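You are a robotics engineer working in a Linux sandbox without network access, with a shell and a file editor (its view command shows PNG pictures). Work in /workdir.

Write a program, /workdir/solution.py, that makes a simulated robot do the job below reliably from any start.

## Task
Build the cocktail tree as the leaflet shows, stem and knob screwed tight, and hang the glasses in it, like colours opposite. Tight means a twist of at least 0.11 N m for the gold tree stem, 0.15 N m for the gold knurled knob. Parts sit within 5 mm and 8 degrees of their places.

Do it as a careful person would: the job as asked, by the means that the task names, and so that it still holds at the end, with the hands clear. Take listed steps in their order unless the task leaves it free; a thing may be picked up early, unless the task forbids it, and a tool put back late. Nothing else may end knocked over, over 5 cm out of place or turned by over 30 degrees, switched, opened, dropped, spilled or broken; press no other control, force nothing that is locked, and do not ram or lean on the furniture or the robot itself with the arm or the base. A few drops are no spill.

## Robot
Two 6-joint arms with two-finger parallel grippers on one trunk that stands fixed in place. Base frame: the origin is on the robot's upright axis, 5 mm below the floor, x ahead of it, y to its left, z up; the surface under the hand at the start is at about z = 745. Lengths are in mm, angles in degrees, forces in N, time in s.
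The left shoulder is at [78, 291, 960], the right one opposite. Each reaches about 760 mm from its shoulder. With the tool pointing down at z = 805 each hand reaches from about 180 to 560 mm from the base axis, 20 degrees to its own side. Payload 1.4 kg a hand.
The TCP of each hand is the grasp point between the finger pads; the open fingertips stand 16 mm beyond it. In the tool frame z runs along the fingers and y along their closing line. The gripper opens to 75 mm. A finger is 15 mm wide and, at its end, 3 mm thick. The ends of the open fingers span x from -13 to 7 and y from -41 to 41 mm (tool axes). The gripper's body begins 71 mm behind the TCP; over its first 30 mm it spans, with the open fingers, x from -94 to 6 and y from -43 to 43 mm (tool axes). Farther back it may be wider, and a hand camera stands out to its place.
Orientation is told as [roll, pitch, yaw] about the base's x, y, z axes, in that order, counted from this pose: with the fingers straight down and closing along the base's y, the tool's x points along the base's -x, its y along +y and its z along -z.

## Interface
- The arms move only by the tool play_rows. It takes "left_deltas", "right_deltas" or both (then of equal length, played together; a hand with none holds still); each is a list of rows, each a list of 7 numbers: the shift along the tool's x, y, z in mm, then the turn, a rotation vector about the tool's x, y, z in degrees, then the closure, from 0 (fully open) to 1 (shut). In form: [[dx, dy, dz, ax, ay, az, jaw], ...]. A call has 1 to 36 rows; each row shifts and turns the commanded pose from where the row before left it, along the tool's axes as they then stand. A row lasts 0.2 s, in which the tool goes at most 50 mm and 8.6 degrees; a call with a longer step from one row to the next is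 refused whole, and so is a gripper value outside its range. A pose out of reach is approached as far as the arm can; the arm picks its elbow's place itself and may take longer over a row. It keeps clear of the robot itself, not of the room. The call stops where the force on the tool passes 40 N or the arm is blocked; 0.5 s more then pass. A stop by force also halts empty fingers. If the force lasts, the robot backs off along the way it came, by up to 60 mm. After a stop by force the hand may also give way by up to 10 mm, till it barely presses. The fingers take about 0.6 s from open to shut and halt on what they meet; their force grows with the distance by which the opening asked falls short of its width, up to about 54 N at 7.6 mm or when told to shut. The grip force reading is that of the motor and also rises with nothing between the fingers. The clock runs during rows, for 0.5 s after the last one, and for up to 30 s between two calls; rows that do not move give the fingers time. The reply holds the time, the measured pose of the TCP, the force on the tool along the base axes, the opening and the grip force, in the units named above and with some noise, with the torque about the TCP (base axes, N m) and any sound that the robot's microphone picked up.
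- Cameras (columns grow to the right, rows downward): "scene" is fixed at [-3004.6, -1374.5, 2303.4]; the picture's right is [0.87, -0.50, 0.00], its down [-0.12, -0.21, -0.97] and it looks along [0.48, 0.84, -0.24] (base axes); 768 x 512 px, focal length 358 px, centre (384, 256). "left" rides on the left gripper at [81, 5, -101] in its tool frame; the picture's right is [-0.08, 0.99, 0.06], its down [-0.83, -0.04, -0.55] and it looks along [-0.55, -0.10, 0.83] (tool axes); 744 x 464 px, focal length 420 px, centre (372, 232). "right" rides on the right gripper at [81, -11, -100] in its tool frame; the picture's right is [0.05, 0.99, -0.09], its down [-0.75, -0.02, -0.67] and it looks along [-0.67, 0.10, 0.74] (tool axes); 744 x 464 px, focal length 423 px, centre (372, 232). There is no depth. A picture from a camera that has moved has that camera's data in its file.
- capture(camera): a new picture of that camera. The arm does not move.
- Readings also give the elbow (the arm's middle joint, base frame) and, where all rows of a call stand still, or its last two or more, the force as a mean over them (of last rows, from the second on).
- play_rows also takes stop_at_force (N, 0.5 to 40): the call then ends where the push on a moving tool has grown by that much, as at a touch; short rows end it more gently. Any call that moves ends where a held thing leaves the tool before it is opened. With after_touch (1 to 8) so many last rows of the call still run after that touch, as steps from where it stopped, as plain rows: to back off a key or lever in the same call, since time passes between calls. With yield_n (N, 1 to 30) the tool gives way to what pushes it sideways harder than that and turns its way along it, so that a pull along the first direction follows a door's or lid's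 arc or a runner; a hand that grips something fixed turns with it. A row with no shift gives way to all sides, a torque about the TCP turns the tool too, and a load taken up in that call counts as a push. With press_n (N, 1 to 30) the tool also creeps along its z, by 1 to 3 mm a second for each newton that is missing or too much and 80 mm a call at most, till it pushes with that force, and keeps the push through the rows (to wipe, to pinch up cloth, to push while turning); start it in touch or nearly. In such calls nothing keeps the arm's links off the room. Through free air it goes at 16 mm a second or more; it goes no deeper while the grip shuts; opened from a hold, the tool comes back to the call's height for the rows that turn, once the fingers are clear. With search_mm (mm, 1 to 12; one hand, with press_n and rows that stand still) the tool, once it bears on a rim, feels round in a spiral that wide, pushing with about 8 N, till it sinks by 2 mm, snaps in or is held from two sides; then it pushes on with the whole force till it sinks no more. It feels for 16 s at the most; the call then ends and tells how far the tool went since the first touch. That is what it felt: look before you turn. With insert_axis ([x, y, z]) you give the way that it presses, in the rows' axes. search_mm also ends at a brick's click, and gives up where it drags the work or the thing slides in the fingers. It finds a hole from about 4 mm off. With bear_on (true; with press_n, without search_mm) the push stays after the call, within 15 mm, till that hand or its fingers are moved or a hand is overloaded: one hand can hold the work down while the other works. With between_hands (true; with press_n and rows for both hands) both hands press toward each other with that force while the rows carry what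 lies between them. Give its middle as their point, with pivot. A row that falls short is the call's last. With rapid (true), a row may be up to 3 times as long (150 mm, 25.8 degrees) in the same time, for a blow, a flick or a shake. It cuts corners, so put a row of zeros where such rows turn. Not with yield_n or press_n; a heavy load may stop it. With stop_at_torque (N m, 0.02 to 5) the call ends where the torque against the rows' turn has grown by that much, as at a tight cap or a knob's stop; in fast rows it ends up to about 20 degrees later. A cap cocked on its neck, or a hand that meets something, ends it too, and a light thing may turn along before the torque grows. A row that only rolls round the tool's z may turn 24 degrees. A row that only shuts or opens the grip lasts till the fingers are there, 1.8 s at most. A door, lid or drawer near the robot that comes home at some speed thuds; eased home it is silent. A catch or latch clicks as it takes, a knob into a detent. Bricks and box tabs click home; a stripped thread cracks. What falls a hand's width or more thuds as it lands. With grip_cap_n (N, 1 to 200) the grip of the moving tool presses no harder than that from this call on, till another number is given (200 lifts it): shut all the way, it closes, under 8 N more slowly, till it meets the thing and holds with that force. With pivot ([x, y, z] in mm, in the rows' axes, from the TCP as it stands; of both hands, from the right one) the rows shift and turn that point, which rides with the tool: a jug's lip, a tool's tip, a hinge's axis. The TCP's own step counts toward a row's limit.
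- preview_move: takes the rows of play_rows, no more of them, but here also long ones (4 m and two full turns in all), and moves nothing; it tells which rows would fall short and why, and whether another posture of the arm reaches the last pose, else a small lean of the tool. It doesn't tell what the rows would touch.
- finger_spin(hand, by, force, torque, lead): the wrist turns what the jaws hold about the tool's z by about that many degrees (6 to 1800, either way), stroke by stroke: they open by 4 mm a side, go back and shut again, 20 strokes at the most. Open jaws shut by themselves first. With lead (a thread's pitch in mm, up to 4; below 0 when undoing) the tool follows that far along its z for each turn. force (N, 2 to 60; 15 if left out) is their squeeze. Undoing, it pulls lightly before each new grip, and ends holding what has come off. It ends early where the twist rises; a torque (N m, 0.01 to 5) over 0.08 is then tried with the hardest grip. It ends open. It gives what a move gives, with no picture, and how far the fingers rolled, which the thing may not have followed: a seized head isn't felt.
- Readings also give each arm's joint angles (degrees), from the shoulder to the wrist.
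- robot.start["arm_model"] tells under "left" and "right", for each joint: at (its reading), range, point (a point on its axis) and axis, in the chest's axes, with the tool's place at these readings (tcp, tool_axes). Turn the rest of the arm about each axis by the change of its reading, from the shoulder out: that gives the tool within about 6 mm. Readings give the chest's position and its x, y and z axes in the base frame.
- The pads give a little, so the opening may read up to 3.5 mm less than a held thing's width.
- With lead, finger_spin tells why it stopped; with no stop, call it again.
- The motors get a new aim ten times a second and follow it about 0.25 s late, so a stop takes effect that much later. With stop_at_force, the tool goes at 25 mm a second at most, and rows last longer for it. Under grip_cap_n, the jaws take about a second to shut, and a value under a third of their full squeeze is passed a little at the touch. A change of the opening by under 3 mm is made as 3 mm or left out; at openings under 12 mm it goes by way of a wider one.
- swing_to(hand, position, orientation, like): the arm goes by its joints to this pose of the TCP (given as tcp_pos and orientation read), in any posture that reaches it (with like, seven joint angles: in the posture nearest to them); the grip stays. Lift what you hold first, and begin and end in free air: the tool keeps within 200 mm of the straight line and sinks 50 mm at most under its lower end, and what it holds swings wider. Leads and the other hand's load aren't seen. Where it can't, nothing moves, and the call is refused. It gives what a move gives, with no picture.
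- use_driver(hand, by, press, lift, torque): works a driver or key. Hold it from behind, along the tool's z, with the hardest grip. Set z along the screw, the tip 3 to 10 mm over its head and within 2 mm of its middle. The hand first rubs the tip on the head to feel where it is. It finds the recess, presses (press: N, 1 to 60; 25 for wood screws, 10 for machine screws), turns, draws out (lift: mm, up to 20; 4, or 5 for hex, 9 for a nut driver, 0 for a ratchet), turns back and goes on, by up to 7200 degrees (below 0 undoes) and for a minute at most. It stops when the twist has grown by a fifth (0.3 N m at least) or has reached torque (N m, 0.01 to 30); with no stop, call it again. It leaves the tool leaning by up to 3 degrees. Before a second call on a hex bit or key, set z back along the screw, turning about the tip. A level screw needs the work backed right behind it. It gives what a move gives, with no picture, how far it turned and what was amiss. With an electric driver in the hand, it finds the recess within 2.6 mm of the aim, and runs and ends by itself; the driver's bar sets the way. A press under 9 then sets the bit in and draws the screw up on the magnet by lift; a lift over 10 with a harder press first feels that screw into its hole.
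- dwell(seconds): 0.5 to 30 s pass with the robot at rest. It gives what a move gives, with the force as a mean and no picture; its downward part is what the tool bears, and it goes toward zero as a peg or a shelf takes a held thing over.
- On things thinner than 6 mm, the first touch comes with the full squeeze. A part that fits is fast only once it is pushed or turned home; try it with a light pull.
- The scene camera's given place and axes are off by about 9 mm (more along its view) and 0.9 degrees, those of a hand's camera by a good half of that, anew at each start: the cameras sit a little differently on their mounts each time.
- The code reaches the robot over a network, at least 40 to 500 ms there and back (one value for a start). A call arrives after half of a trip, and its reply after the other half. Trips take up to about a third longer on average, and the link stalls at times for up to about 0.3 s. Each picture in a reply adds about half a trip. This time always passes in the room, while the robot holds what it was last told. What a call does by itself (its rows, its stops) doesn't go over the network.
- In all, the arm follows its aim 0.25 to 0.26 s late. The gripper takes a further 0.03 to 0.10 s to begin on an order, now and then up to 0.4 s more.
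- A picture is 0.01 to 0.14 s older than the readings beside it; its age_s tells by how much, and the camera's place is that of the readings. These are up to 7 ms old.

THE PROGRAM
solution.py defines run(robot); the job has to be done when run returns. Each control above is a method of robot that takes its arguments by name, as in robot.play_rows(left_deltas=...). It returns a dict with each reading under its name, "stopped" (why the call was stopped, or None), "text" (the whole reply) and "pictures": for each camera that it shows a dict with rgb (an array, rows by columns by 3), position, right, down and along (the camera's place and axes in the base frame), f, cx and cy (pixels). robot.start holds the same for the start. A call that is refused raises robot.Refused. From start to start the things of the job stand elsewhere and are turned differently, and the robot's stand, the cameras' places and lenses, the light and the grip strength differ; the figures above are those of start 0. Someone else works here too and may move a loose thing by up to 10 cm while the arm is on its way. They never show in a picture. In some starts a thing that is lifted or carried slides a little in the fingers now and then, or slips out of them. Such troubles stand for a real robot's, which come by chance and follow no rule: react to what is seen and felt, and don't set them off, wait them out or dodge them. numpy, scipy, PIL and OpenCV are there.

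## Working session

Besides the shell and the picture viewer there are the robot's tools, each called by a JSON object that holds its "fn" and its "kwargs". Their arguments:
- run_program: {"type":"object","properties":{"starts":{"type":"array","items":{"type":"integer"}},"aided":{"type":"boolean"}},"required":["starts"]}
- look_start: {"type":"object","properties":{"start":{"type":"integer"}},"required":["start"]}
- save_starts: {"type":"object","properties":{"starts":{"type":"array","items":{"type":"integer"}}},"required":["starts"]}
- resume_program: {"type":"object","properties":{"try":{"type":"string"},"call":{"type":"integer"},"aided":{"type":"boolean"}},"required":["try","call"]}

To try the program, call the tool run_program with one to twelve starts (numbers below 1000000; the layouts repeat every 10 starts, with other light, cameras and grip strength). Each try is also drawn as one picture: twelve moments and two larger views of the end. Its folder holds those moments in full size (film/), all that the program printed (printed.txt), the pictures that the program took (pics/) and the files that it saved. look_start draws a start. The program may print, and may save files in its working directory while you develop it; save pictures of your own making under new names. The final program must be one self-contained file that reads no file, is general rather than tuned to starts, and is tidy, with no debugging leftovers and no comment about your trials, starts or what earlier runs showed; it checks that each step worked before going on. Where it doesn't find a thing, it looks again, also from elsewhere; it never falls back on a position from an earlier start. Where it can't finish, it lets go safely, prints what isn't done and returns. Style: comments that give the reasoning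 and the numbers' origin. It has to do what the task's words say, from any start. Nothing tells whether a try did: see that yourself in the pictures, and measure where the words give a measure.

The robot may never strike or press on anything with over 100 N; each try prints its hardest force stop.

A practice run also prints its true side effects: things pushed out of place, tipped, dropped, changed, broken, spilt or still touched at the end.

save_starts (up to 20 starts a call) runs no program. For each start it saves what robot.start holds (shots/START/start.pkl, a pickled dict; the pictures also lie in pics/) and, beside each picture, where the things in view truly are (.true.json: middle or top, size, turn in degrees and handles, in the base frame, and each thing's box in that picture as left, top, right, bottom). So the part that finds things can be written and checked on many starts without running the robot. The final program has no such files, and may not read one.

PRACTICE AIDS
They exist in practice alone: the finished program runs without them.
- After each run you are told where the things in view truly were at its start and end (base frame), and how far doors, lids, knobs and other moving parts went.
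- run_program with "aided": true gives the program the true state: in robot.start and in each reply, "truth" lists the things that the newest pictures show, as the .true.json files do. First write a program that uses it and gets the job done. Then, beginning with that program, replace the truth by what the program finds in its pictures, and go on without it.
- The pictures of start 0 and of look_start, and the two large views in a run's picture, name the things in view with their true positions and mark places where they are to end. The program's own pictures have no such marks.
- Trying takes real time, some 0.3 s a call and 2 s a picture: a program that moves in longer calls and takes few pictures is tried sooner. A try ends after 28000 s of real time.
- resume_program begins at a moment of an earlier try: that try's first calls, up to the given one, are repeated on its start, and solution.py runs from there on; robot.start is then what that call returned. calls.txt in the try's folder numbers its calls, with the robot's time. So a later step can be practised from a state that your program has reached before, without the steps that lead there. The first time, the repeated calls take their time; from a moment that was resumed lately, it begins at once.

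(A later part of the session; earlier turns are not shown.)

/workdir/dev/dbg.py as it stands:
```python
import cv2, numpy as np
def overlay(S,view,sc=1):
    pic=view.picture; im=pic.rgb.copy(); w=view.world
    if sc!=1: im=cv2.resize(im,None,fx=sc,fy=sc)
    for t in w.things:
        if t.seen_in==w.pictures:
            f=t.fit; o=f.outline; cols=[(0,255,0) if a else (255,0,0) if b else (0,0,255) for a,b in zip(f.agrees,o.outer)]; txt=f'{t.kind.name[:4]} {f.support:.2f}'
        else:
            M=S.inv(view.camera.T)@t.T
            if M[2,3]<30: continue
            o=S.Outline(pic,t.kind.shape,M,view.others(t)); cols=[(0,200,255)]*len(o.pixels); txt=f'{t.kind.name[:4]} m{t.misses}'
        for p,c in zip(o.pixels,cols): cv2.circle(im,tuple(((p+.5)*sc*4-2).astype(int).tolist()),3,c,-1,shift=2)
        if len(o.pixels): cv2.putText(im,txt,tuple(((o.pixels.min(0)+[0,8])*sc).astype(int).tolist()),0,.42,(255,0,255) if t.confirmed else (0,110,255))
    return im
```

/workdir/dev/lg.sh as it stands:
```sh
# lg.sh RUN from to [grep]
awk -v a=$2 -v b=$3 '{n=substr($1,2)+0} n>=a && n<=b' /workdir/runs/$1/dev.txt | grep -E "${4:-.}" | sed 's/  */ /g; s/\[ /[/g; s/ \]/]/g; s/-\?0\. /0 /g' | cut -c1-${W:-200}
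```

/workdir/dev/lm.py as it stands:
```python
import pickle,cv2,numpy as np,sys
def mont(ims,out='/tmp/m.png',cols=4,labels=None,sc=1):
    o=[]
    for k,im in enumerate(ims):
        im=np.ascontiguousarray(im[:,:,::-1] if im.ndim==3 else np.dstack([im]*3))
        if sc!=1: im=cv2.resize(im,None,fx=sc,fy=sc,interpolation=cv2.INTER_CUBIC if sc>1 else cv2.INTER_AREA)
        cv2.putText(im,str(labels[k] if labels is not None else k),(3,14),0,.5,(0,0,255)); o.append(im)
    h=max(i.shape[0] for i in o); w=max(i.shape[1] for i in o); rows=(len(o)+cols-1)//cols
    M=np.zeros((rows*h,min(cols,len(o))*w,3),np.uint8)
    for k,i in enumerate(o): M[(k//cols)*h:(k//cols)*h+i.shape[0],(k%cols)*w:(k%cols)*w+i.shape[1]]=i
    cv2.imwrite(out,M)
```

View /tmp/m.png

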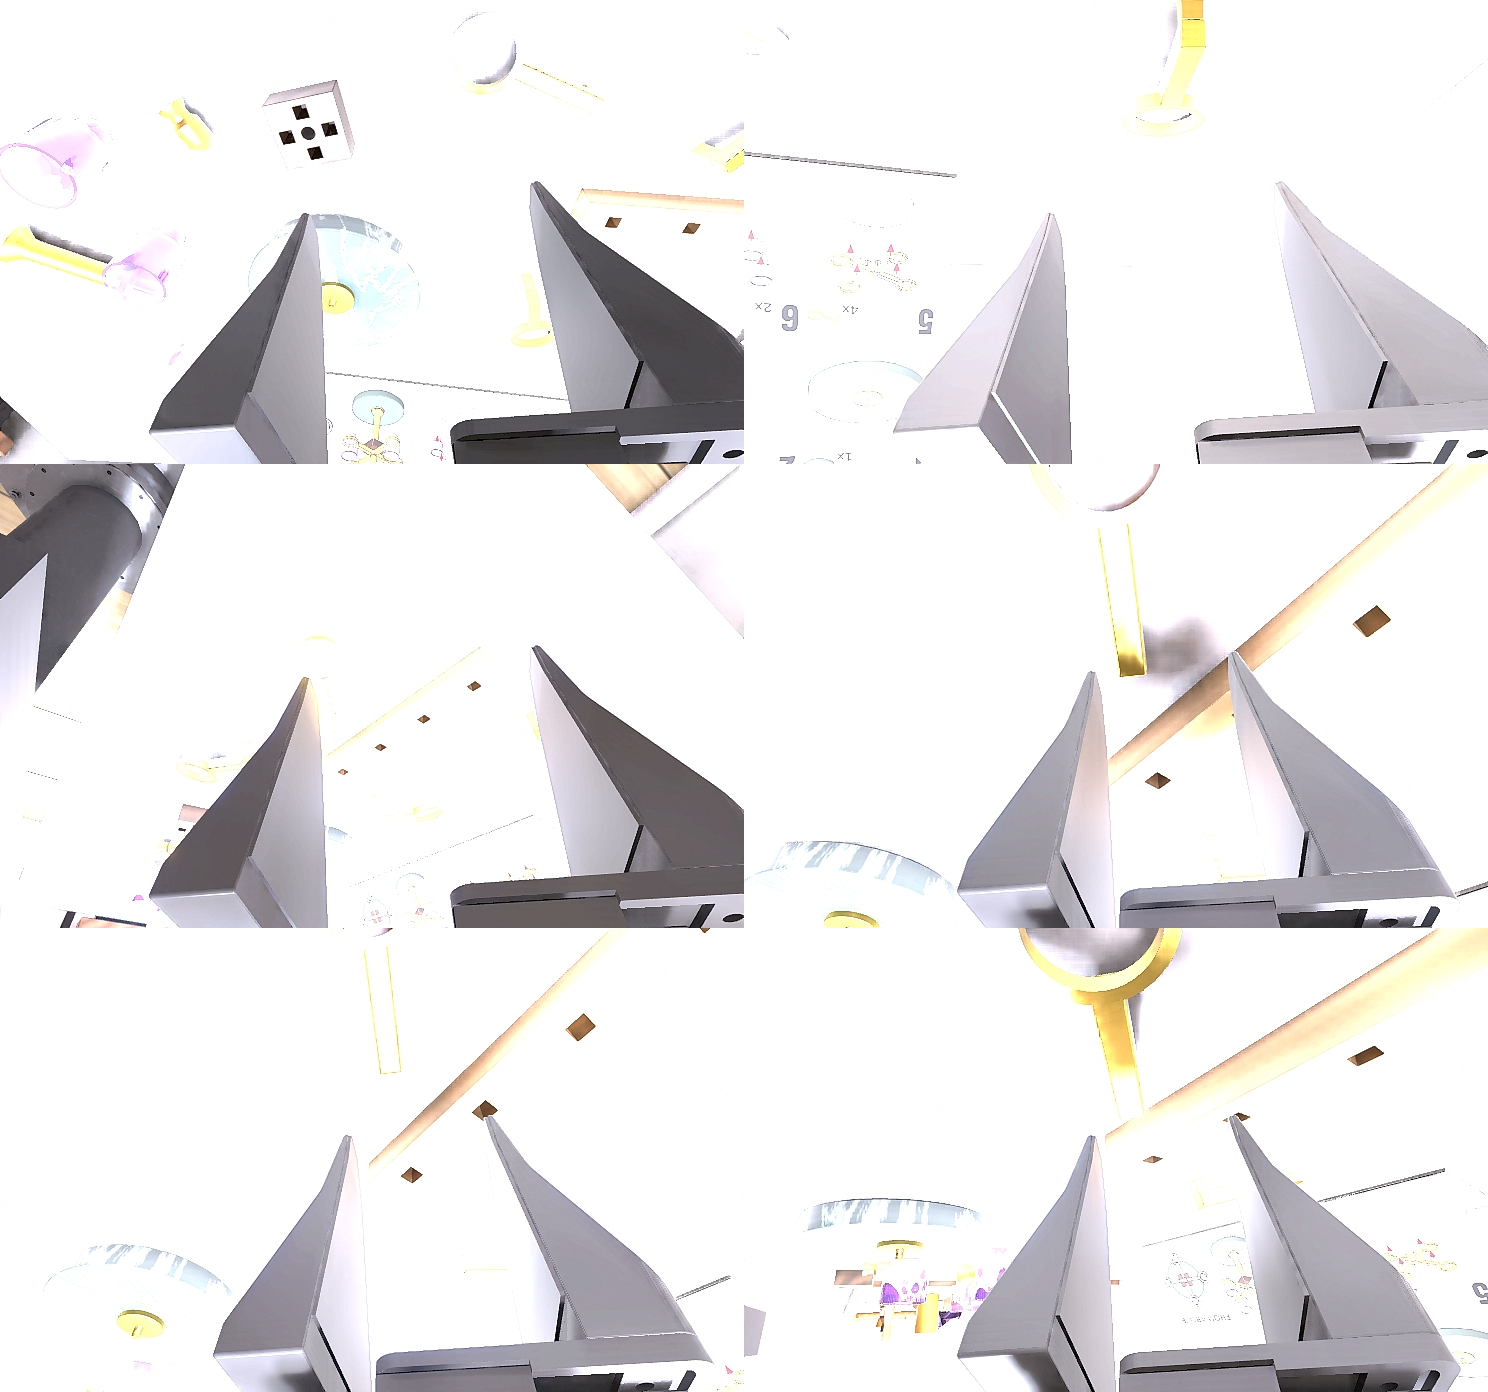

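```bash
cd /workdir/dev; W=200 bash lg.sh 051_start107 184 240 | cut -c1-200 | head -100
```

```text
[184 436] l 13 [-84.1 14.8 441.2 7.6 9.6 15.2] 0.4 -> [612.5 436.1 801.2] [2.9 -30 -3.3] F [-3.7 -1.1 1.6] t 0.02 w 45.1 0.1 
[185 436] PIC 46 l 0.4s 0 
[186 439] l 3 [-9.9 1.5 -60.8 0.1 0.2 -0.] 0.4 -> [593.6 432.7 853.3] [3. -30.1 -3.5] F [7.2 1.3 0.5] t -0.05 w 45.1 0.0 
[187 439] PIC 47 l 0.3s 0 
[187 439] ## TROUBLE the branch is not where it was ['set_aside:2196', 'fetch:2027', 'pick:1935', 'approach:1924']
[188 442] r {'seconds': 2} -> [304.8 -367.1 1107.7] [-0.1 -40.1 -15.2] F [-0.6 0.6 0.2] t 0.02 w 25.1 0.1 
[188 442] CHECKPOINT 
[188 442] >> look_anew branch[680.6 438.6 738.5]
[189 444] l 8 [-8.8 -59.5 1. -19.9 1.2 -36.7] 0.0 -> [616.7 377.4 860.7] [2.5 -30.4 38.2] F [-11.6 0.1 -1.2] t -0.09 w 75.1 0.1 
[190 444] PIC 48 l 0.8s 1 
[190 444] >> set_aside branch[679.7 439.1 738.8]
[190 444] >> fetch branch[679.7 439.1 738.8] 
[190 444] >> pick left branch[679.7 439.1 738.8] 
[191 470] l 8 [39.8 66.4 44.3 23.8 -14.6 34.1] 0.4 -> [579. 440 792.8] [3.5 -44.1 -3.7] F [0.7 -0.3 -2.2] t 0.06 w 45.1 0.0 
[192 470] PIC 49 l 0.8s 1 
[193 472] l 2 [-2.8 3.6 27.4 -0.1 -1.1 0.3] 0.67 -> [600.5 444.6 780.9] [4.1 -45.7 -4.7] F [2.4 0.6 0.5] t 0.02 w 25.1 0.0 
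[194 473] l 1 [4.4 0 3.9 -0.2 0.6 -0.] 0.67 -> [600.3 445. 775.1] [4. -45.3 -4.6] F [-0.3 0.3 1.3] t 0.01 w 25.1 0.1 
[195 474] l 3 [-0.5 -0.7 22. -0.2 0.1 0.] 0.67 -> [616.3 447.4 760.8] [4.3 -45.5 -4.9] F [-8.1 -2.2 1.2] t 0.01 w 25.1 0.1 
[196 475] l 1 [0.4 -2.8 0.5 -0.1 0.3 -0.2] 0.67 -> [617.7 444.1 760.8] [4.5 -45.4 -4.8] F [1.9 0.6 -2.2] t -0.05 w 25.1 0.2 
[197 476] l 1 [1.6 0.5 -0.4 0.1 0.2 -0.1] 0.67 -> [616.3 443.8 758.6] [4.6 -44.7 -4.7] F [-6.9 -1.7 1.9] t -0.05 w 25.1 0.1 
[198 477] l 1 [-0.9 0.9 -1. 0.3 -0.5 -0.1] 0.67 -> [616.1 444.5 759.7] [4.2 -44.9 -4.5] F [0.5 0.6 -0.6] t 0.04 w 25.1 0.0 
[199 479] l 2 [0 0 0 0 0 0.] 1.0 {'grip_cap_n': 200} -> [616. 444.2 759.3] [4.2 -44.9 -4.6] F [1.3 0.1 0.9] t -0.01 w 11.1 52.0 
[200 480] l 4 [-20.3 1.1 -20.9 0 0.1 -0.] 1.0 -> [611.2 443. 778.6] [3.6 -43.7 -4.1] F [3.6 0.5 -2.4] t 0.0 w 11.1 52.1 
[201 480] PIC 50 l 0.4s 1 HELD bran[-0.7 -0.2 -0.8 0 -11.2 -0.] s0.68/0.41
[201 480] >> put_down left stop[490.2 120 753.9][0.2 0 1.] 
[202 485] l 18 [87.1 -318. -85.6 -1.9 10.2 -0.5] 1.0 -> [481.2 128.7 783.4] [5. -34.1 -3.2] F [-0.2 0.4 0.5] t -0.04 w 11.1 52.1 
[203 485] PIC 51 l 0.4s 1 HELD bran[0.3 0 -0.3 0.1 0 -0.] s0.67/0.39
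[204 487] l 2 [8.1 -3.5 17.7 0.1 -0.7 -0.3] 1.0 -> [493.5 122.5 777.2] [3.6 -37.2 -2.1] F [-0.2 0.5 2.1] t -0.01 w 11.1 51.9 
[205 488] l 2 [15.4 2.7 5.7 -0.6 2.3 0.9] 1.0 -> [494.3 122.2 774.8] [3.6 -37.4 -2.2] F [2.2 -1.2 4.4] t -0.02 w 11.1 52.7 
[206 490] l 4 [-23.1 1.1 -23.9 0.5 -1.6 -0.6] 1.0 -> [482.9 127. 781.8] [5. -34.7 -3.] F [3.6 -1.2 -2.9] t -0.01 w 11.1 52.2 
[206 490] ## TROUBLE the left hand was held up by something ['set_aside:2196', 'fetch:2032', 'put_down:2000', 'move:1401']
[207 492] r {'seconds': 2} -> [304.8 -367.1 1107.7] [-0.1 -40.1 -15.2] F [-0.3 0.3 -0.3] t -0.03 w 25.1 0.1 
[207 492] CHECKPOINT 
[207 492] >> set_aside branch[538.9 121.5 762.4]
[207 492] >> fetch branch[538.9 121.5 762.4] 
[207 492] >> put_down left stop[496.8 95.1 754.1][0.2 0.1 1.] 
[208 510] l 6 [-3.4 -26.6 -1.8 -16.8 0.2 -24.3] 1.0 -> [487.9 102. 788.7] [4.4 -36.2 26.5] F [-6.2 4.5 0.5] t 0.02 w 11.1 51.9 
[209 510] PIC 52 l 0.4s 1 HELD bran[0.3 0 -0.2 0 0 0.1] s0.66/0.39
[210 512] l 3 [12.1 -4.1 20.1 -0.3 -0.3 -0.3] 1.0 -> [500.2 99. 776.] [3.7 -38.8 27.9] F [-2. 1.8 3.8] t 0.02 w 11.1 52.2 
[211 513] l 2 [12.5 5.2 4.6 0 2.1 1.1] 1.0 -> [498.9 99.7 771.6] [3.2 -38.5 27.7] F [1. -2.4 3.7] t 0.01 w 11.1 51.9 
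[212 515] l 4 [-24.1 -0.8 -25.1 0.3 -1.8 -0.8] 1.0 -> [487.8 105.3 783.6] [6.1 -36.5 25.9] F [5.8 -3.2 -2.9] t -0.02 w 11.1 52.1 
[212 515] ## TROUBLE the left hand was held up by something ['set_aside:2196', 'fetch:2032', 'put_down:2000', 'move:1401']
[213 517] r {'seconds': 2} -> [304.8 -367.1 1107.7] [-0.1 -40.1 -15.2] F [0.5 -0.2 0.5] t 0.0 w 25.1 0.1 
[213 517] CHECKPOINT 
[213 517] >> set_aside branch[536.3 124.3 762.3]
[213 517] >> fetch branch[536.3 124.3 762.3] 
[213 517] >> put_down left stop[556.8 -35.1 754.1][0.2 -0.1 1.] 
[214 537] l 15 [-35.5 -139.6 23.8 35.3 1. 48.2] 1.0 -> [550.6 -27.1 783.] [4.3 -33. -32.8] F [-3.1 1.4 0.] t -0.01 w 11.1 51.8 
[215 537] PIC 53 l 1.2s 3 HELD bran[0.3 0 0.1 0 0.1 -0.] s0.66/0.40
[216 540] l 2 [4.4 -3.9 14.7 0.7 -1.3 -0.8] 1.0 -> [556.6 -33.9 774.7] [3.2 -35.2 -32.] F [-6.9 5.2 1.1] t -0.01 w 11.1 51.9 
[217 541] l 1 [6.6 -0.9 2.2 0.1 0.8 -0.] 1.0 -> [557.5 -36. 773.1] [3.1 -36.1 -31.9] F [-2.4 2.2 1.8] t -0.07 w 11.1 51.8 
[218 542] l 1 [7.2 0.5 0 0 1.7 0.1] 1.0 -> [557.6 -34.5 774.6] [2.8 -35.4 -31.6] F [4.9 -3.1 -0.4] t 0.0 w 11.1 51.8 
[219 543] l 3 [-17.8 4.3 -17.5 -0.9 -1.3 0.7] 1.0 -> [551.8 -30.3 778.7] [3.9 -33.5 -32.6] F [0.4 -1.1 -1.9] t 0.03 w 11.1 52.0 
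[219 543] ## TROUBLE the left hand was held up by something ['set_aside:2196', 'fetch:2032', 'put_down:2000', 'move:1401']
[220 546] r {'seconds': 2} -> [304.8 -367.1 1107.7] [-0.1 -40.1 -15.2] F [-0.3 -0.9 0.] t 0.02 w 25.1 0.0 
[220 546] CHECKPOINT 
[220 546] >> set_aside branch[599.2 -57.6 754.5]
[220 546] >> fetch branch[599.2 -57.6 754.5] 
[220 546] >> put_down left stop[550.2 -60 754.7][0.2 0 1.] 
[221 567] l 11 [-7.7 -20.2 -10.7 -17.4 -1.2 -24.4] 1.0 -> [541.5 -56.1 793.7] [3.7 -34.7 -2.8] F [6.5 -5.6 -1.5] t 0.0 w 11.1 52.3 
[222 567] PIC 54 l 0.3s 1 HELD bran[0 0 0.1 0.2 0 0.7] s0.71/0.44
[223 568] l 3 [10 -3.7 19.2 -0.3 -0.7 -1.2] 1.0 -> [548.7 -60.1 777.4] [2.7 -36.6 -0.9] F [8. -7.2 0.4] t -0.06 w 11.1 52.3 
[224 570] l 1 [6.4 2.2 2.6 -0.2 1.1 0.5] 1.0 -> [549. -59. 775.7] [2.7 -36.5 -0.9] F [-8.4 7.3 2.4] t -0.08 w 11.1 52.2 
[225 570] l 1 [5.6 1.2 1.1 -0.2 1. 0.5] 1.0 -> [547.4 -60.2 775.8] [2.8 -36.4 -1.2] F [-8.1 7.4 1.4] t -0.02 w 11.1 51.9 
[226 572] l 4 [-21.5 0.6 -23.3 0.6 -1.5 0.2] 1.0 -> [542.3 -54.9 787.6] [4.3 -34.6 -2.7] F [8.9 -7.2 -1.5] t 0.07 w 11.1 51.8 
[226 572] ## TROUBLE the left hand was held up by something ['set_aside:2196', 'fetch:2032', 'put_down:2000', 'move:1401']
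[227 575] r {'seconds': 2} -> [304.8 -367.1 1107.7] [-0.1 -40.1 -15.2] F [0.3 -0.5 -0.6] t 0.01 w 25.1 0.1 
[227 575] CHECKPOINT 
[227 575] >> set_aside branch[597. -57.1 759.9]
[227 575] >> fetch branch[597. -57.1 759.9] 
[227 575] >> put_down left stop[315.1 296.8 754.7][0.1 0.2 1.] 
[228 598] l 19 [49.2 436.2 -2.6 -33.7 1.6 -49.5] 1.0 -> [305.8 297.2 790.5] [3.7 -36.4 57.] F [1.7 -0.5 -0.3] t -0.01 w 11.1 51.5 
[229 598] PIC 55 l 0.5s 1 HELD bran[0 0 0.1 0.1 0 -0.] s0.65/0.39
[230 600] l 3 [10.7 -3.3 17.8 0.3 -0.6 -1.] 1.0 -> [311.4 299.7 774.3] [1.9 -37.8 59.1] F [-1.7 0.6 2.5] t 0.0 w 11.1 52.1 
[231 601] l 1 [5. 1.4 2.1 -0.2 0.7 0.8] 1.0 -> [312.2 300.2 772.] [1.9 -38.3 58.7] F [-0.7 -0.8 3.3] t -0.05 w 11.1 51.8 
[232 602] l 1 [4.3 1.8 -0.2 -0.5 1.2 0.5] 1.0 -> [312.3 299.9 771.7] [2.2 -38. 58.7] F [1.5 -2.7 1.5] t 0.1 w 11.1 51.2 
[233 603] l 1 [4. 2.1 -0.2 -0.2 0.9 0.5] 1.0 -> [312.3 299. 770.7] [2.2 -37.9 58.5] F [-1.4 -0.8 4.8] t -0.02 w 11.1 51.8 
[234 604] l 4 [-23.6 -1.5 -20.2 0.5 -2.2 -0.9] 1.0 -> [304.2 300.1 790.9] [3.6 -37.2 57.3] F [0.5 1.8 -3.3] t -0.03 w 11.1 51.8 
[234 604] ## TROUBLE the left hand was held up by something ['set_aside:2196', 'fetch:2032', 'put_down:2000', 'move:1401']
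[235 607] r {'seconds': 2} -> [304.8 -367.1 1107.7] [-0.1 -40.1 -15.2] F [-0.2 0.5 -0.3] t 0.0 w 25.1 0.0 
[235 607] ## END 0 pics 55 cpu 241
```

```bash
cd /workdir; cat src/g_motion.py; cat src/e_arm.py
```

```text
# ======================================================================================================
# Moving without touching anything
# ======================================================================================================

TRAVEL_MARGIN = 18.0  # the soft joints cut corners and trail by about a centimetre
HELD_UP = 17.0  # in free air, friction changes the tool's lag behind its aim by about half as much at most
LEVER = np.array([7, 7, 6, 4, 3, 1.5])  # about the mm that the hand moves for a degree of each joint


class Trouble(Exception):
    """A step did not go as planned. The caller looks again and plans anew."""


class NoWay(Trouble):
    def __init__(self, thing):
        super().__init__(f"there is no way to handle the {thing.kind.name}")
        self.thing = thing


@functools.lru_cache(maxsize=64)
def hand_spheres(opening):
    """Rows of (x, y, z, radius) in the tool frame that cover the fingers, the gripper's body and the camera."""
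    zs, backs, thicks = np.array(FINGER[::-1]).T
    rows = []
    for z in (15, 10, 5, -1, -8, -16, -24, -32, -40, -48):
        back, thick = np.interp(z, zs, backs), np.interp(z, zs, thicks)
        for t in np.linspace(0, 1, 2 + int((FINGER_FRONT - back) / 11)):
            r = (thick + t * (min(thick, 3) - thick)) / 2
            x = FINGER_FRONT - r + t * (back - FINGER_FRONT + 2 * r)
            rows += [(x, side * (opening / 2 + r), z, r + 0.04 * (15 - z)) for side in (-1, 1)]
    half = max(43.0, opening / 2 + 20)
    rows += [(*p, 8) for p in box(np.linspace(-94, 2, 6), np.linspace(5 - half, half - 5, 5), [-62])]
    rows += [(*p, 26) for p in box((-76, -12), (-20, 20), [-92])]
    rows += [(-44, 0, -130, 38), (30, 0, -118, 14), (60, 0, -118, 14), (90, -8, -110, 20), (90, 8, -110, 20)]
    return np.array(rows)


def carried(stack, points):
    """The points as each pose of a stack places them."""
    return points @ stack[:, :3, :3].transpose(0, 2, 1) + stack[:, None, :3, 3]


def link_spheres(posture):
    """Centres and radii of spheres that cover the forearm and the wrist."""
    centres = [posture.elbow + t * (posture.wrist - posture.elbow) for t in (0, 0.25, 0.5, 0.75, 1)]
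    centres += [posture.knuckle, posture.knuckle - 65 * posture.under]
    return np.stack(centres, axis=1), np.array([55, 50, 45, 45, 45, 40, 40.0])


def reach_cost(joints):
    """0 well inside the joints' ranges, rising toward their ends and a straight elbow; inf beyond them."""
    low = JOINT_LOW + [0, 0, FOREARM_BEND + 6, 0, 0, 0]
    margin = np.nan_to_num(np.minimum(joints - low, JOINT_HIGH - joints), nan=-1.0)
    return np.where(margin.min(-1) < 2, np.inf, (np.clip(1 - margin / [15, 15, 35, 10, 25, 20], 0, 1) ** 2).sum(-1))


class Obstacles:
    """What one arm has to keep clear of, as things stand now."""

    def __init__(self, world, arm, leave_out=(), other_arm=True, slack=0.0):
        self.arm, self.height, self.fence, self.unlucky = arm, world.height - slack, world.fence, world.unlucky
        self.bodies = [(t.kind.shape, t.T, -slack) for t in world.things if t not in leave_out and t is not arm.held]
        self.bodies += [(PLATE, pose(p=-Z * lower), 18) for lower in (0, 70)]  # a hand under it would be trapped
        if other_arm:
            self.bodies += [(*body, 30) for a in world.arms if a is not arm for body in a.bodies()]

    def gaps(self, centres, radii):
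        """For each row of sphere centres, the gap (up to 30) to each obstacle."""
        radii = np.broadcast_to(radii, centres.shape[:2])
        gaps = np.full((len(centres), len(self.bodies) + 2), 30.0)
        gaps[:, -1] = (centres[..., 2] - self.height - radii).min(1)
        if len(self.fence):  # the leaflet leans back from somewhere behind the parts
            beyond = (centres[..., :2] @ self.fence[:, :2].T + self.fence[:, 2]).max(-1)
            gaps[:, -2] = ((centres[..., 2] - self.height) / 2 - beyond - radii).min(1)
        low, high = centres.min((0, 1)), centres.max((0, 1))
        for k, (shape, T, pad) in enumerate(self.bodies):
            middle, bound = apply(T, shape.middle), shape.radius + pad + 30
            if norm(middle - np.clip(middle, low, high)) < bound + 50:
                near = ((centres - middle) ** 2).sum(-1) < (bound + radii) ** 2
                if near.any():
                    gap = np.full(near.shape, 30.0)
                    gap[near] = shape.distance(apply(inv(T), centres[near])) - radii[near] - pad
                    gaps[:, k] = gap.min(1)
        return np.minimum(gaps, 30)

    def of_spheres(self, centres, radii):
        return self.gaps(centres, radii).min(1)

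    def stigma(self, tools):
        """A cost for tool poses near those that have failed before, so that something else is tried."""
        return sum(4 * (norm((tools - tool)[:, :3] * [60, 60, 60, 1], axis=(1, 2)) < 30) for tool in self.unlucky)

    def of_hand(self, tools, spheres):
        return self.of_spheres(carried(tools, spheres[:, :3]), spheres[:, 3])

    def of_links(self, posture):
        return self.of_spheres(*link_spheres(posture))

    def of_postures(self, joints, opening=None):
        return self.posture_gaps(joints, opening).min(1)

    def posture_gaps(self, joints, opening=None):
        """For each set of joint readings, the gap of the whole arm and its load to each obstacle."""
        arm = self.arm
        posture = Posture(arm, joints + arm.joint_errors(joints))
        spheres = hand_spheres(round(max(arm.opening, 75 * (1 - arm.jaw)) if opening is None else opening))
        if arm.held:
            skin = apply(arm.held.local, arm.held.kind.skin)
            spheres = np.vstack([spheres, np.c_[skin, np.full(len(skin), 2.0)]])
        centres = carried(arm.base_error() @ posture.tool, spheres[:, :3])
        own_base = norm(centres[:, ::-6, :2] - arm.base[:2], axis=-1).min(1) - 100
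        return np.c_[np.minimum(self.gaps(centres, spheres[:, 3]), self.gaps(*link_spheres(posture))), own_base]

    def route(self, start, goal):
        """Via points in joint space from start to goal: the shortest free path through a small road map."""
        raised = [q + [0, -min(lift, q[1] + 55), bend, 0, 0, 0] for q in (start, goal)
                  for lift, bend in ((8, 0), (18, 0), (30, 10), (45, 15), (15, 15), (35, 35))]
        drawn = np.random.default_rng(0).uniform([-40, -45, 50, 20, 60, -40], [40, 25, 120, 85, 120, 40], (40, 6))
        drawn[:, [0, 5]] += np.linspace(start, goal, 40)[:, [0, 5]]
        nodes = np.vstack([start, goal, raised, drawn])
        shifts = np.vstack([unit(box((-1, 0, 1), (-1, 0, 1), (0.1, 1.3))) * far for far in (35, 100)])
        ends = Posture(self.arm, nodes[:2]).tool
        escapes = [*(poses(np.eye(3), shifts)[:, None] @ ends), *(backed_off(ends, far) for far in (25, 50, 90))]
        escapes = self.arm.joints(np.vstack(escapes))
        more = np.vstack([nodes, escapes[np.isfinite(reach_cost(escapes))]])
        for road_map, share in ((nodes, 1), (more, 1), (more, 0.5), (more, 0.2)):
            vias = self.shortest(road_map, share)
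            if vias is not None:
                return vias
        raise Trouble(f"the {self.arm.name} arm finds no free way")

    def shortest(self, nodes, share):
        """The shortest path from the first node to the second; a link is checked only when it is about to be used.
        Toward what is close at either end, only a share of the usual margin is kept."""
        gaps = self.posture_gaps(nodes)
        margin = TRAVEL_MARGIN * np.where(gaps[:2].min(0) < TRAVEL_MARGIN, share, (1 + share) / 2)
        keep = np.isfinite(reach_cost(nodes)) & (gaps > margin).all(1) | (np.arange(len(nodes)) < 2)
        nodes, gaps = nodes[keep], gaps[keep]
        length = norm((nodes[:, None] - nodes) * LEVER, axis=-1)
        cost, free = length + 40, set()
        while True:
            total, before = dijkstra(cost, indices=1, return_predecessors=True)
            if np.isinf(total[0]):
                return None
            path = [0]
            while path[-1] != 1:
                path.append(before[path[-1]])
            for i, j in zip(path, path[1:]):
                if (i, j) not in free:
                    t = np.linspace(0, 1, 3 + int(length[i, j] / 18))[:, None]
                    # An end may lie close to something; the way then has to draw away from that thing.
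                    gain = margin / 150 * length[i, j]
                    needed = np.minimum(np.minimum(gaps[i] + gain * t, gaps[j] + gain * (1 - t)) - 2, margin)
                    if (self.posture_gaps(nodes[i] + t * (nodes[j] - nodes[i])) < needed).any():
                        cost[i, j] = cost[j, i] = np.inf
                        break
                    free.add((i, j))
            else:
                return nodes[path]


def paced(tools, speed):
    """Picks rows from a fine sequence of tool poses: `speed` mm and 8 degrees a row at most, eased at both ends."""
    shift = norm(np.diff(tools[:, :3, 3], axis=0), axis=1)
    turn = norm(np.diff(tools[:, :3, :3], axis=0), axis=(1, 2)) / 2 ** 0.5 / DEG
    progress = np.r_[0, np.cumsum(np.maximum(shift / speed, turn / 7.6))]
    steps = np.r_[0.5, np.ones(max(0, int(np.ceil(progress[-1] - 1.3)))), 0.55, 0.25]
    marks = np.cumsum(steps) * progress[-1] / steps.sum()
    return [*tools[np.searchsorted(progress, marks[:-1])], tools[-1]]


class Rig:
    """The robot's controls, in terms of true poses."""

    def __init__(self, robot):
        self.robot = robot
        self.arms = [Arm(name, robot.start) for name in ("left", "right")]
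        self.world = World(self.arms)
        for arm in self.arms:
            self.world.see(arm, robot.start["pictures"][arm.name])

    def other(self, arm):
        return self.arms[arm is self.arms[0]]

    def call(self, control, **arguments):
        try:
            reply = getattr(self.robot, control)(**arguments)
        except self.robot.Refused as refusal:
            raise Trouble(f"{control} was refused: {refusal}") from None
        for arm in self.arms:
            arm.note(reply)
        return reply

    def look(self, arm):
        return self.world.see(arm, self.robot.capture(camera=arm.name)["pictures"][arm.name])

    def play(self, arm, aims, **options):
        """Sends the commanded pose through the aims, one a row. Returns the last reply."""
        for first in range(0, len(aims), 36):
            chunk = aims[first:first + 36]
            steps = [inv(a) @ b for a, b in zip([arm.aim, *chunk], chunk)]
            rows = [[*map(float, step[:3, 3]), *map(float, rotvec(step)), float(arm.jaw)] for step in steps]
            reply = self.call("play_rows", **{arm.name + "_deltas": rows}, **options)
            # A stop makes the reading the commanded pose. After a row that fell short it is only a guess at it.
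            short = f"{arm.name} hand out of reach" in reply["text"]
            arm.aim = arm.read if reply["stopped"] or short else chunk[-1]
            arm.adrift = (arm.adrift or short) and not reply["stopped"]
            if reply["stopped"] or short:
                break
        return reply

    def freely(self, arm, aims):
        stopped = self.play(arm, aims)["stopped"]
        if stopped:
            raise Trouble(f"the {arm.name} arm was stopped on its way: {stopped}")

    def travel(self, arm, joints):
        """Goes to the joint readings through free air."""
        for _ in range(3):
            vias = Obstacles(self.world, arm).route(arm.joints(arm.read), joints)
            vias[0] = np.nan_to_num(arm.joints(arm.aim) - vias[0]) + vias[0]
            fine = [np.linspace(a, b, 2 + int(norm((b - a) * LEVER) * 2)) for a, b in zip(vias, vias[1:])]
            self.freely(arm, [aim for leg in fine for aim in paced(Posture(arm, leg).tool, 32 if arm.held else 45)])
            if not arm.adrift:
                break
            self.anchor(arm)

    def anchor(self, arm):
        """Over many rows the commanded pose drifts from their sum. A swing to the present pose makes it known again."""
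        here = arm.read
        turn = Rotation.from_matrix(here[:3, :3] @ DOWN).as_euler("xyz", degrees=True)
        self.call("swing_to", hand=arm.name, position=here[:3, 3].tolist(), orientation=turn.tolist(),
                  like=np.insert(arm.joints(here), 2, 0).tolist())
        arm.aim, arm.adrift = here, False

    def line(self, arm, T, speed):
        """Rows that take the tool straight to the true pose T, allowing for its present lag behind the aim."""
        joints = arm.joints_for(T)
        if np.isnan(joints).any():
            raise Trouble(f"a pose is out of the {arm.name} arm's reach")
        step = step_between(arm.read, Posture(arm, joints).tool)
        count = int(max(norm(step[:3]) / speed, norm(step[3:]) / 6)) + 1
        return [nudged(arm.aim, step * (k + 1) / count) for k in range(count)]

    def move(self, arm, T, speed=15, within=np.inf):
        """Goes straight to T, and repeats what is left of the way until friction leaves less than `within`."""
        begin, lag = arm.aim, arm.lag
        for _ in range(4):
            self.freely(arm, self.line(arm, T, speed))
            if norm(step_between(arm.T, T) * [1, 1, 1, 0.7, 0.7, 0.7]) < within:
                break
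            if norm(arm.lag - lag) > HELD_UP:
                self.glide(arm, begin)
                raise Trouble(f"the {arm.name} hand was held up by something")

    def glide(self, arm, aim):
        step = step_between(arm.aim, aim)
        count = int(max(norm(step[:3]) / 10, norm(step[3:]) / 4)) + 1
        self.freely(arm, [nudged(arm.aim, step * (k + 1) / count) for k in range(count)])

    def relax(self, arm):
        """Takes the aim back to where the tool is, so that the hand does not spring away when it lets go."""
        self.glide(arm, arm.read)

    def open(self, arm, opening):
        arm.jaw = 1 - min(opening, 75) / 75
        return self.play(arm, [arm.aim])

    def shut(self, arm, force):
        arm.jaw = 1.0
        return self.play(arm, [arm.aim] * 2, grip_cap_n=force)


# ======================================================================================================
# The arms: kinematics, and a model of how the true pose differs from the one that is read
# ======================================================================================================

# Link measures and joint ranges as in robot.start["arm_model"], without its fixed third joint.
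SHOULDER_OUT, UPPER_ARM, FOREARM, FOREARM_BEND, WRIST, TOOL_LENGTH, TOOL_ASIDE = 20, 264, 252.24, 13.76, 74, 166.6, 44
JOINT_LOW, JOINT_HIGH = np.array([-148, -88, 2, -88, 2, -118.0]), np.array([173, 118, 175, 88, 178, 118.0])
USUAL_JOINTS = np.array([15, 25, 85, 60, 90, 0.0])
DOWN = np.diag([-1.0, 1.0, -1.0])  # the tool's axes at orientation [0, 0, 0]

# Standard deviations of the error model: shift and tilt of the arm's base, then for each joint its offset, its
# sag under gravity (per N m), and its error growing with the angle and with its square (per 100 degrees).
ERROR_SPREAD = np.r_[7, 7, 7, 1, 1, 1.5, 1.5, 1.5, 2, 2, 2, 0, 0.15, 0.2, 0.8, 0.8, 0, [1.2] * 6, [0.5] * 6]

LINK = {name: Shape().add_piece(box(*spans), BLACK) for name, spans in {
    "upper arm": ((-45, 45), (-45, 45), (-40, 300)), "forearm": ((-75, 45), (-45, 45), (-40, 290)),
    "wrist": ((-95, 32), (-32, 32), (-70, 32)), "motor": ((-100, -12), (-32, 32), (-200, -85)),
    "camera": ((-20, 112), (-26, 26), (-135, -90))}.items()}


def frame(z, x):
    """Axes with the given z, and x as near to the given direction as can be."""
    z = unit(z)
    y = unit(np.cross(z, x))
    return np.stack([np.cross(y, z), y, np.broadcast_to(z, y.shape)], axis=-1)


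def poses(R, p):
    T = np.zeros(np.broadcast_shapes(np.shape(R)[:-2], np.shape(p)[:-1]) + (4, 4))
    T[..., :3, :3], T[..., :3, 3], T[..., 3, 3] = R, p, 1
    return T


class Posture:
    """Forward kinematics for one set of joint angles or a stack of them."""

    def __init__(self, arm, joints):
        q = np.moveaxis(np.asarray(joints) * DEG, -1, 0)[..., None]
        out = np.cos(q[0]) * X - arm.side * np.sin(q[0]) * Y
        across = np.cross(Z, out)

        def pitched(a):
            return np.sin(a) * out + np.cos(a) * Z

        self.shoulder = arm.base + SHOULDER_OUT * out
        self.elbow = self.shoulder + UPPER_ARM * pitched(q[1])
        self.wrist = self.elbow + FOREARM * pitched(q[1] + q[2] - FOREARM_BEND * DEG)
        self.ahead, self.under = pitched(q[1] + q[2] + q[3]), pitched(q[1] + q[2] + q[3] + np.pi / 2)
        self.knuckle = self.wrist + WRIST * self.ahead
        z = np.sin(q[4]) * self.ahead - arm.side * np.cos(q[4]) * across
        x = np.cos(q[5]) * self.under - arm.side * np.sin(q[5]) * np.cross(z, self.under)
        self.tool = poses(frame(z, x), self.knuckle + TOOL_LENGTH * z + TOOL_ASIDE * x)
        self.pivots = [arm.base, self.shoulder, self.elbow, self.wrist, self.knuckle, self.knuckle]
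        self.axes = [-arm.side * Z, across, across, across, -arm.side * self.under, -arm.side * z]

    def gravity(self):
        """Rough torque (N m) of the links' weight on each joint; the sag that goes with it is estimated."""
        weights = [(14, (self.shoulder + self.elbow) / 2), (10, (self.elbow + self.wrist) / 2), (5, self.wrist),
                   (10, self.knuckle + 55 * self.tool[..., :3, 2])]
        return np.stack([sum((np.cross(at - pivot, -Z * newton / 1000) * axis).sum(-1) for newton, at in weights[k:])
                         for k, pivot, axis in zip((0, 0, 1, 2, 3, 3), self.pivots, self.axes)], axis=-1)


class Arm:
    """One arm. `read` and `aim` are tool poses as the robot counts them; true_pose() corrects such a pose."""

    def __init__(self, name, start):
        self.name, self.side = name, 1 if name == "left" else -1
        self.base = np.array(start["chest position"]) + [60, 300 * self.side, 0]
        self.errors, self.wobble = np.zeros(len(ERROR_SPREAD)), np.zeros(6)
        self.note(start)
        self.aim, self.adrift, self.jaw = self.read, False, 1 - min(self.opening, 75) / 75
        self.lens = {key: start["pictures"][name][key] for key in ("f", "cx", "cy")}
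        model = start["arm_model"][name]
        exact = pose(Rotation.from_matrix(np.array(model["tool_axes"]).T).as_matrix(), self.read[:3, 3])
        self.told_mount = inv(exact) @ camera_pose(start["pictures"][name])
        self.pictured_at, self.whites, self.dazzled = self.joints(self.read), [], False
        self.idle_twists, self.held = [], None

    def note(self, reply):
        turn = Rotation.from_euler("xyz", reply[self.name + "_orientation"], degrees=True).as_matrix()
        self.read = pose(turn @ DOWN, reply[self.name + "_tcp_pos"])
        self.opening, self.twist = reply[self.name + "_width"], reply[self.name + "_ft_torque"][2]

    @property
    def lag(self):
        return (self.aim - self.read)[:3, 3]

    def joints(self, T):
        """Inverse kinematics, elbow up, for one tool pose or a stack; NaN where it is out of reach."""
        x, z = T[..., :3, 0], T[..., :3, 2]
        knuckle = T[..., :3, 3] - TOOL_LENGTH * z - TOOL_ASIDE * x - self.base
        out = unit(knuckle * [1, 1, 0])
        pitch = (np.arctan2((z * out).sum(-1), z[..., 2]) + 0.5) % (2 * np.pi) - 0.5
        under = np.cos(pitch)[..., None] * out - np.sin(pitch)[..., None] * Z
        r = (knuckle * out).sum(-1) - SHOULDER_OUT - WRIST * np.sin(pitch)
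        h = knuckle[..., 2] - WRIST * np.cos(pitch)
        cosine = (r * r + h * h - UPPER_ARM ** 2 - FOREARM ** 2) / (2 * UPPER_ARM * FOREARM)
        bend = np.arccos(np.where(abs(cosine) <= 1.002, np.clip(cosine, -1, 1), np.nan))
        lift = np.arctan2(r, h) - np.arctan2(FOREARM * np.sin(bend), UPPER_ARM + FOREARM * np.cos(bend))
        bend = bend + FOREARM_BEND * DEG
        aside = np.arcsin(np.clip((z * np.cross(Z, out)).sum(-1), -1, 1))
        roll = np.arctan2((np.cross(under, x) * z).sum(-1), (under * x).sum(-1))
        return np.stack([-self.side * np.arctan2(out[..., 1], out[..., 0]), lift, bend, pitch - lift - bend,
                         np.pi / 2 + self.side * aside, -self.side * roll], axis=-1) / DEG

    def error_terms(self, q):
        away = (q - USUAL_JOINTS) / 100
        return np.stack([np.ones_like(q), Posture(self, q).gravity(), away, away ** 2], axis=-2)

    def joint_errors(self, q):
        return (self.error_terms(q) * self.errors[5:].reshape(4, 6)).sum(-2)

    def base_error(self):
        return pose(rot([*self.errors[3:5], 0]), self.base + self.errors[:3]) @ pose(p=-self.base)

    def true_pose(self, read):
        q = self.joints(read)
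        return nudged(self.base_error() @ Posture(self, q + self.joint_errors(q)).tool, self.wobble)

    def joints_for(self, T):
        """The joint readings at which the tool truly is at T (one pose or a stack)."""
        T = poses(rot(-self.wobble[3:]) @ T[..., :3, :3], T[..., :3, 3] - self.wobble[:3])
        true = self.joints(inv(self.base_error()) @ T)
        return true - self.joint_errors(true - self.errors[5:11])

    def locate(self, size):
        """The true tool pose and its derivative by the estimator's state."""
        q = self.joints(self.read)
        posture, T = Posture(self, q + self.joint_errors(q)), self.true_pose(self.read)
        by_joint = np.array([np.r_[np.cross(axis, posture.tool[:3, 3] - pivot) * DEG, axis]
                             for pivot, axis in zip(posture.pivots, posture.axes)]).T
        J = np.zeros((6, size))
        J[:, self.slots] = np.hstack([step_map(np.eye(3), T[:3, 3] - self.base)[:, :5],
                                      *(by_joint * term for term in self.error_terms(q)), np.eye(6)])
        return T, J

    def correct(self, step):
        self.errors, self.wobble = self.errors + step[:-6], self.wobble + step[-6:]

    @property
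    def T(self):
        return self.true_pose(self.read)

    def bodies(self):
        """The arm as (shape, pose) bodies, to tell what it hides from the other camera."""
        p, T = Posture(self, self.joints(self.read)), self.T
        ahead = [np.cross(p.axes[1], b - a) for a, b in ((p.shoulder, p.elbow), (p.elbow, p.wrist))]
        return [(hand_shape(round(self.opening)), T), (LINK["motor"], T), (LINK["camera"], T),
                (LINK["wrist"], pose(frame(p.ahead, p.under), p.knuckle)),
                (LINK["upper arm"], pose(frame(p.elbow - p.shoulder, ahead[0]), p.shoulder)),
                (LINK["forearm"], pose(frame(p.wrist - p.elbow, ahead[1]), p.elbow))]


def camera_pose(data):
    axes = np.array([data["right"], data["down"], data["along"]]).T
    return pose(Rotation.from_matrix(axes).as_matrix(), data["position"])
```

```bash
cd /workdir/dev; cat hf.py; cat har.py; cat ms.py
```

```text
import sys
from har import *
from lm import mont
def view_of(run,n):
    w,arm,data=load(f'/workdir/runs/{run}/ov/{n}.pkl'); data['rgb']=cv2.imdecode(data['rgb'],1)
    return w,arm,data
if __name__=='__main__':
    S.View.moves0=S.View.moves
    def moves(s,t):
        if t.parent in s.world.arms: return [(about_pads(t.local,(8,0,8),(0,15,0)),0.2)]
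        return s.moves0(t)
    S.View.moves=moves
    F=S.Fit.__init__
    def init(s,p,shape,M,*a,**k):
        F(s,p,shape,M,*a,**k)
        if shape is BRANCH.shape and norm(M[:3,3])<330: print('   fit',round(s.support,2),round(s.share,2),s.count,step_between(M,s.M))
    S.Fit.__init__=init
    ims=[]
    for n in sys.argv[2:]:
        w,arm,data=view_of(sys.argv[1],n); t=[a.held for a in w.arms if a.held][0]; b=t.local.copy()
        v=w.see(arm,data); print(n,t.misses,step_between(b,t.local))
        im=overlay(S,v); c=v.picture.project(apply(inv(v.camera.T),t.middle)).astype(int)
        x,y=np.clip(c[0]-150,0,444),np.clip(c[1]-100,0,264)
        ims.append(cv2.resize(im[y:y+200,x:x+300],None,fx=2.4,fy=2.4))
    mont(ims,cols=2,labels=sys.argv[2:],sc=1)
"""dev harness"""
import sys,os,pickle,time,traceback,functools,io
os.environ['OPENBLAS_NUM_THREADS']='1'
import sol as S
from sol import *
from dbg import overlay
cv2.setNumThreads(1)
np.set_printoptions(precision=1,suppress=True,linewidth=200)
LOG=None; N=[0]; CLK=[0]; TRUTH=[None]
def log(*a):
    global LOG
    if LOG is None: LOG=open('dev.txt','w')
    print(f'[{N[0]} {CLK[0]:.0f}]',*a,file=LOG,flush=True)
def say(*a): print(f'[{N[0]}]',*a); log('##',*a)
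class P(pickle.Pickler):
    def persistent_id(s,o):
        if isinstance(o,S.Kind): return S.KINDS.index(o)
        if isinstance(o,Wrap): return 'robot'
        if isinstance(o,S.Fit): return 'none'
class U(pickle.Unpickler):
    robot=None
    def persistent_load(s,i): return s.robot if i=='robot' else None if i=='none' else S.KINDS[i]
def dump(o,p):
    with open(p,'wb') as f: P(f).dump(o)
def load(p,robot=None):
    u=U(open(p,'rb')); u.robot=robot; return u.load()
def checkpoint(rig,tag=''):
    os.makedirs('ck',exist_ok=True); dump(rig,f'ck/{N[0]}.pkl'); log('CHECKPOINT',tag)
class Wrap:
    def __init__(s,robot): s._r=robot; s.start=robot.start; s.Refused=robot.Refused
    def __getattr__(s,name):
        def f(**k):
            r=getattr(s._r,name)(**k); N[0]+=1; CLK[0]=r.get('clock',CLK[0]); s.last=r
            if r.get('truth'): TRUTH[0]=r['truth']
            if name!='capture':
                h=k.get('hand') or ('left' if 'left_deltas' in k else 'right'); rows=k.get(h+'_deltas')
                log(h[0],*([len(rows),np.sum(rows,0)[:6],round(rows[-1][6],2)] if rows else []),{a:b for a,b in k.items() if 'deltas' not in a and a!='hand'} or '','->',np.array(r[h+'_tcp_pos']),np.array(r[h+'_orientation']),'F',np.array(r[h+'_contact_force']),'t',r[h+'_ft_torque'][2],'w',r[h+'_width'],r[h+'_gripper_force'],'STOP '+r['stopped'] if r['stopped'] else '',*[l for l in r['text'].split('\n') if not l.startswith(('left','right','chest','head','clock','truth'))])
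            return r
        return f
_see=S.World.see
def see(s,arm,data):
    os.makedirs('ov',exist_ok=True); n=s.pictures+1
    w,nw=s.white,s.not_white; s.white,s.not_white=w.astype(np.uint8),nw.astype(np.uint8)
    dump((s,arm,{**data,'rgb':cv2.imencode('.png',data['rgb'],[cv2.IMWRITE_PNG_COMPRESSION,1])[1]}),f'ov/{n}.pkl'); s.white,s.not_white=w,nw
    before={t:t.local.copy() for t in s.things}; t0=time.process_time()
    v=_see(s,arm,data)
    cv2.imwrite(f'ov/{n}.jpg',overlay(S,v)[...,::-1],[cv2.IMWRITE_JPEG_QUALITY,92])
    o=[]
    for t in s.things:
        nm=t.kind.name.replace('branch rest','rest')[:4]
        if t not in before: o.append(f'NEW {nm}{t.middle}')
        elif t is arm.held or norm(step_between(before[t],t.local))>4: o.append(f'{"HELD " if t is arm.held else ""}{nm}{step_between(before[t],t.local)}'+(f' s{t.fit.support:.2f}/{t.fit.share:.2f}' if t.seen_in==n else ' unseen'))
        elif t.misses: o.append(f'{nm} m{t.misses}')
    o+=[f'GONE {t.kind.name}' for t in before if t not in s.things]
    log(f'PIC {n} {arm.name[0]} {time.process_time()-t0:.1f}s',sum(t.seen_in==n for t in s.things),'; '.join(o))
    return v
def hook(): S.World.see=see
def trace(cls,*names):
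    for n in names:
        def mk(f,n):
            def g(s,*a,**k):
                log('>>',n,*[x.name if isinstance(x,(Arm,Kind)) else f'{x.kind.name}{x.middle}' if isinstance(x,Thing) else f'stop{x.rest[:3,3]}{x.release[:3,2]}' if isinstance(x,Stop) else x if isinstance(x,np.ndarray) and x.size<4 else '' for x in a]); return f(s,*a,**k)
            return g
        setattr(cls,n,mk(getattr(cls,n),n))
def resume(robot,run,call):
    N[0]=call; return load(f'/workdir/runs/{run}/ck/{call}.pkl',Wrap(robot))
def tr(name): return [(*[int(x) for x in t['centre']],int(t['yaw']),t['tilt']) for t in TRUTH[0] if name in t['name']]
def extra(r): return [l for l in r['text'].split('\n') if not l.startswith(('left','right','chest','head','clock','truth'))]
def alltrace():
    hook(); trace(Handler,'pick','put_down','look_anew','fetch'); trace(Builder,'draw_foot','set_aside','push','rake_in','ease_over','make_way','lay_down','verify')
    f=Builder.press_home
    def ph(s,arm,slot,*a):
        rel=lambda:np.r_[(inv(s.place_of(slot))@arm.held.T)[:3,3],(inv(s.place_of(slot))@arm.held.T)[:2,2]/DEG]
        b=rel(); r=f(s,arm,slot,*a); log('## press',slot,b,'->',rel(),r); return r
    Builder.press_home=ph
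    f2=Builder.steer
    def st(s,arm,*a):
        l=(arm.aim-arm.read)[:3,3]; r=f2(s,arm,*a); log('## steer',round(norm((arm.aim-arm.read)[:3,3]-l),1),r); return r
    Builder.steer=st
    f3=Builder.run_down
    def rd(s,arm,*a):
        b=apply(arm.T,SPIN_PINCH); r=f3(s,arm,*a); log('## run_down',round(norm(apply(arm.T,SPIN_PINCH)-b),1),round(r,2)); return r
    Builder.run_down=rd
def drive(robot,H=None,most=4):
    tr_=[]
    ns=Builder.next_step
    def step(s,*a): checkpoint(s); return ns(s,*a)
    Builder.next_step=step
    sb=Builder.setback
    def setback(s,t): log('## TROUBLE',t,[f'{f.name}:{f.lineno}' for f in traceback.extract_tb(t.__traceback__) if 'sol' in f.filename][2:]); print(N[0],end=' '); sb(s,t); tr_.append(len(s.tree)); assert tr_.count(len(s.tree))<most,'enough'
    Builder.setback=setback
    H=H or Builder(Wrap(robot))
    try: H.build(); H.finish()
    except AssertionError: pass
    except Exception: say(traceback.format_exc()[-300:])
    say('END',len(H.tree),'pics',H.world.pictures,'cpu',round(time.process_time()))
def startno(): return int(os.getcwd().split('start')[-1])
def until_stem():
    def f(*a): raise AssertionError
    Builder.insert=f
def tumble(robot,kinds):
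    """lets parts go in odd poses just above the table, then has them set right again"""
    rng=np.random.default_rng(startno()); todo=list(kinds); state=[0]
    def step(s,free):
        w=s.world; held=next((a.held for a in s.arms if a.held),None)
        assert todo
        kind=todo[0]; s.find([kind],held)
        if s.site is None: s.choose_site(); w.reserved=[]
        if state[0]==0:
            t=held or min(w.loose(kind),key=w.remoteness)
            def stops():
                o=[]
                for st in table_stops(w,t)[::3]:
                    R=rot(rng.uniform(0,360)*Z)@(rot(104*Y) if kind is BRANCH else rot(rng.uniform(50,70)*Y))
                    o.append(Stop(pose(R,[*st.rest[:2,3],w.height-(kind.shape.points@R[2]).min()])))
                return [x for x in o if w.table_margin(x.rest[None,:3,3])[0]>130]
            arm,st,tool=s.fetch(t,stops,s.arms,''); lk=Rig.look; Rig.look=lambda r,a:lk(r,a) if a.held else None
            try: s.put_down(arm,st,tool)
            finally: Rig.look=lk
            s.lost_at=t.middle; w.forget(t); s.move(arm,s.hover(arm,arm.T,up=60),10); state[0]=1; s.old=list(w.things); say('tumbled',kind.name)
        else:
            t=held or min([t for t in w.loose(kind)],key=lambda t:t.T[2,2]+2*(t in s.old)); say('found',kind.name,t.T[2,:3].round(2))
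            if state[0]<5 and t.T[2,2]<.9:
                state[0]+=1
                s.put_down(*s.fetch(t,lambda:[x for x in table_stops(w,t) if x.release[2,2]>.9],s.arms,'seat'))
            say('set right',t.T[2,:3].round(2),t.misses); todo.pop(0); state[0]=0
    Builder.next_step=step; S.PATIENCE=60; drive(robot,most=8)
def limit(n):
    ns=Builder.next_step
    def step(s,*a):
        assert N[0]<n; return ns(s,*a)
    Builder.next_step=step
Arm.dazzled=False; Thing.strayed=0.0
"""ms.py run pic...: why are things missed"""
import sys
from har import *
from hf import view_of
C=S.View.convincing
def conv(s,kind,fit,least):
    r=C(s,kind,fit,least)
    if not r:
        o=getattr(fit,'outline',None); m=[]
        if o is not None:
            px=(o.pixels-2.5*o.normal)[o.outer&(o.colour==kind.colour)]
            if len(px):
                m=[round(float(sample(maps[kind.colour],px[None]).mean()),2) for maps in (s.picture.maps,s.picture.may_be)]
                m.append(np.median(sample(s.picture.rgb,px[None])[0],0))
        print('  no',kind.name,round(fit.support,2),fit.count,least,m)
    return r
S.View.convincing=conv
for a in sys.argv[1:]:
    run,n=a.replace('.','_start').split(':'); print(a)
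    w,arm,data=view_of(run,n); print(' white',np.median(arm.whites,0).round(2)*100); w.see(arm,data)
```

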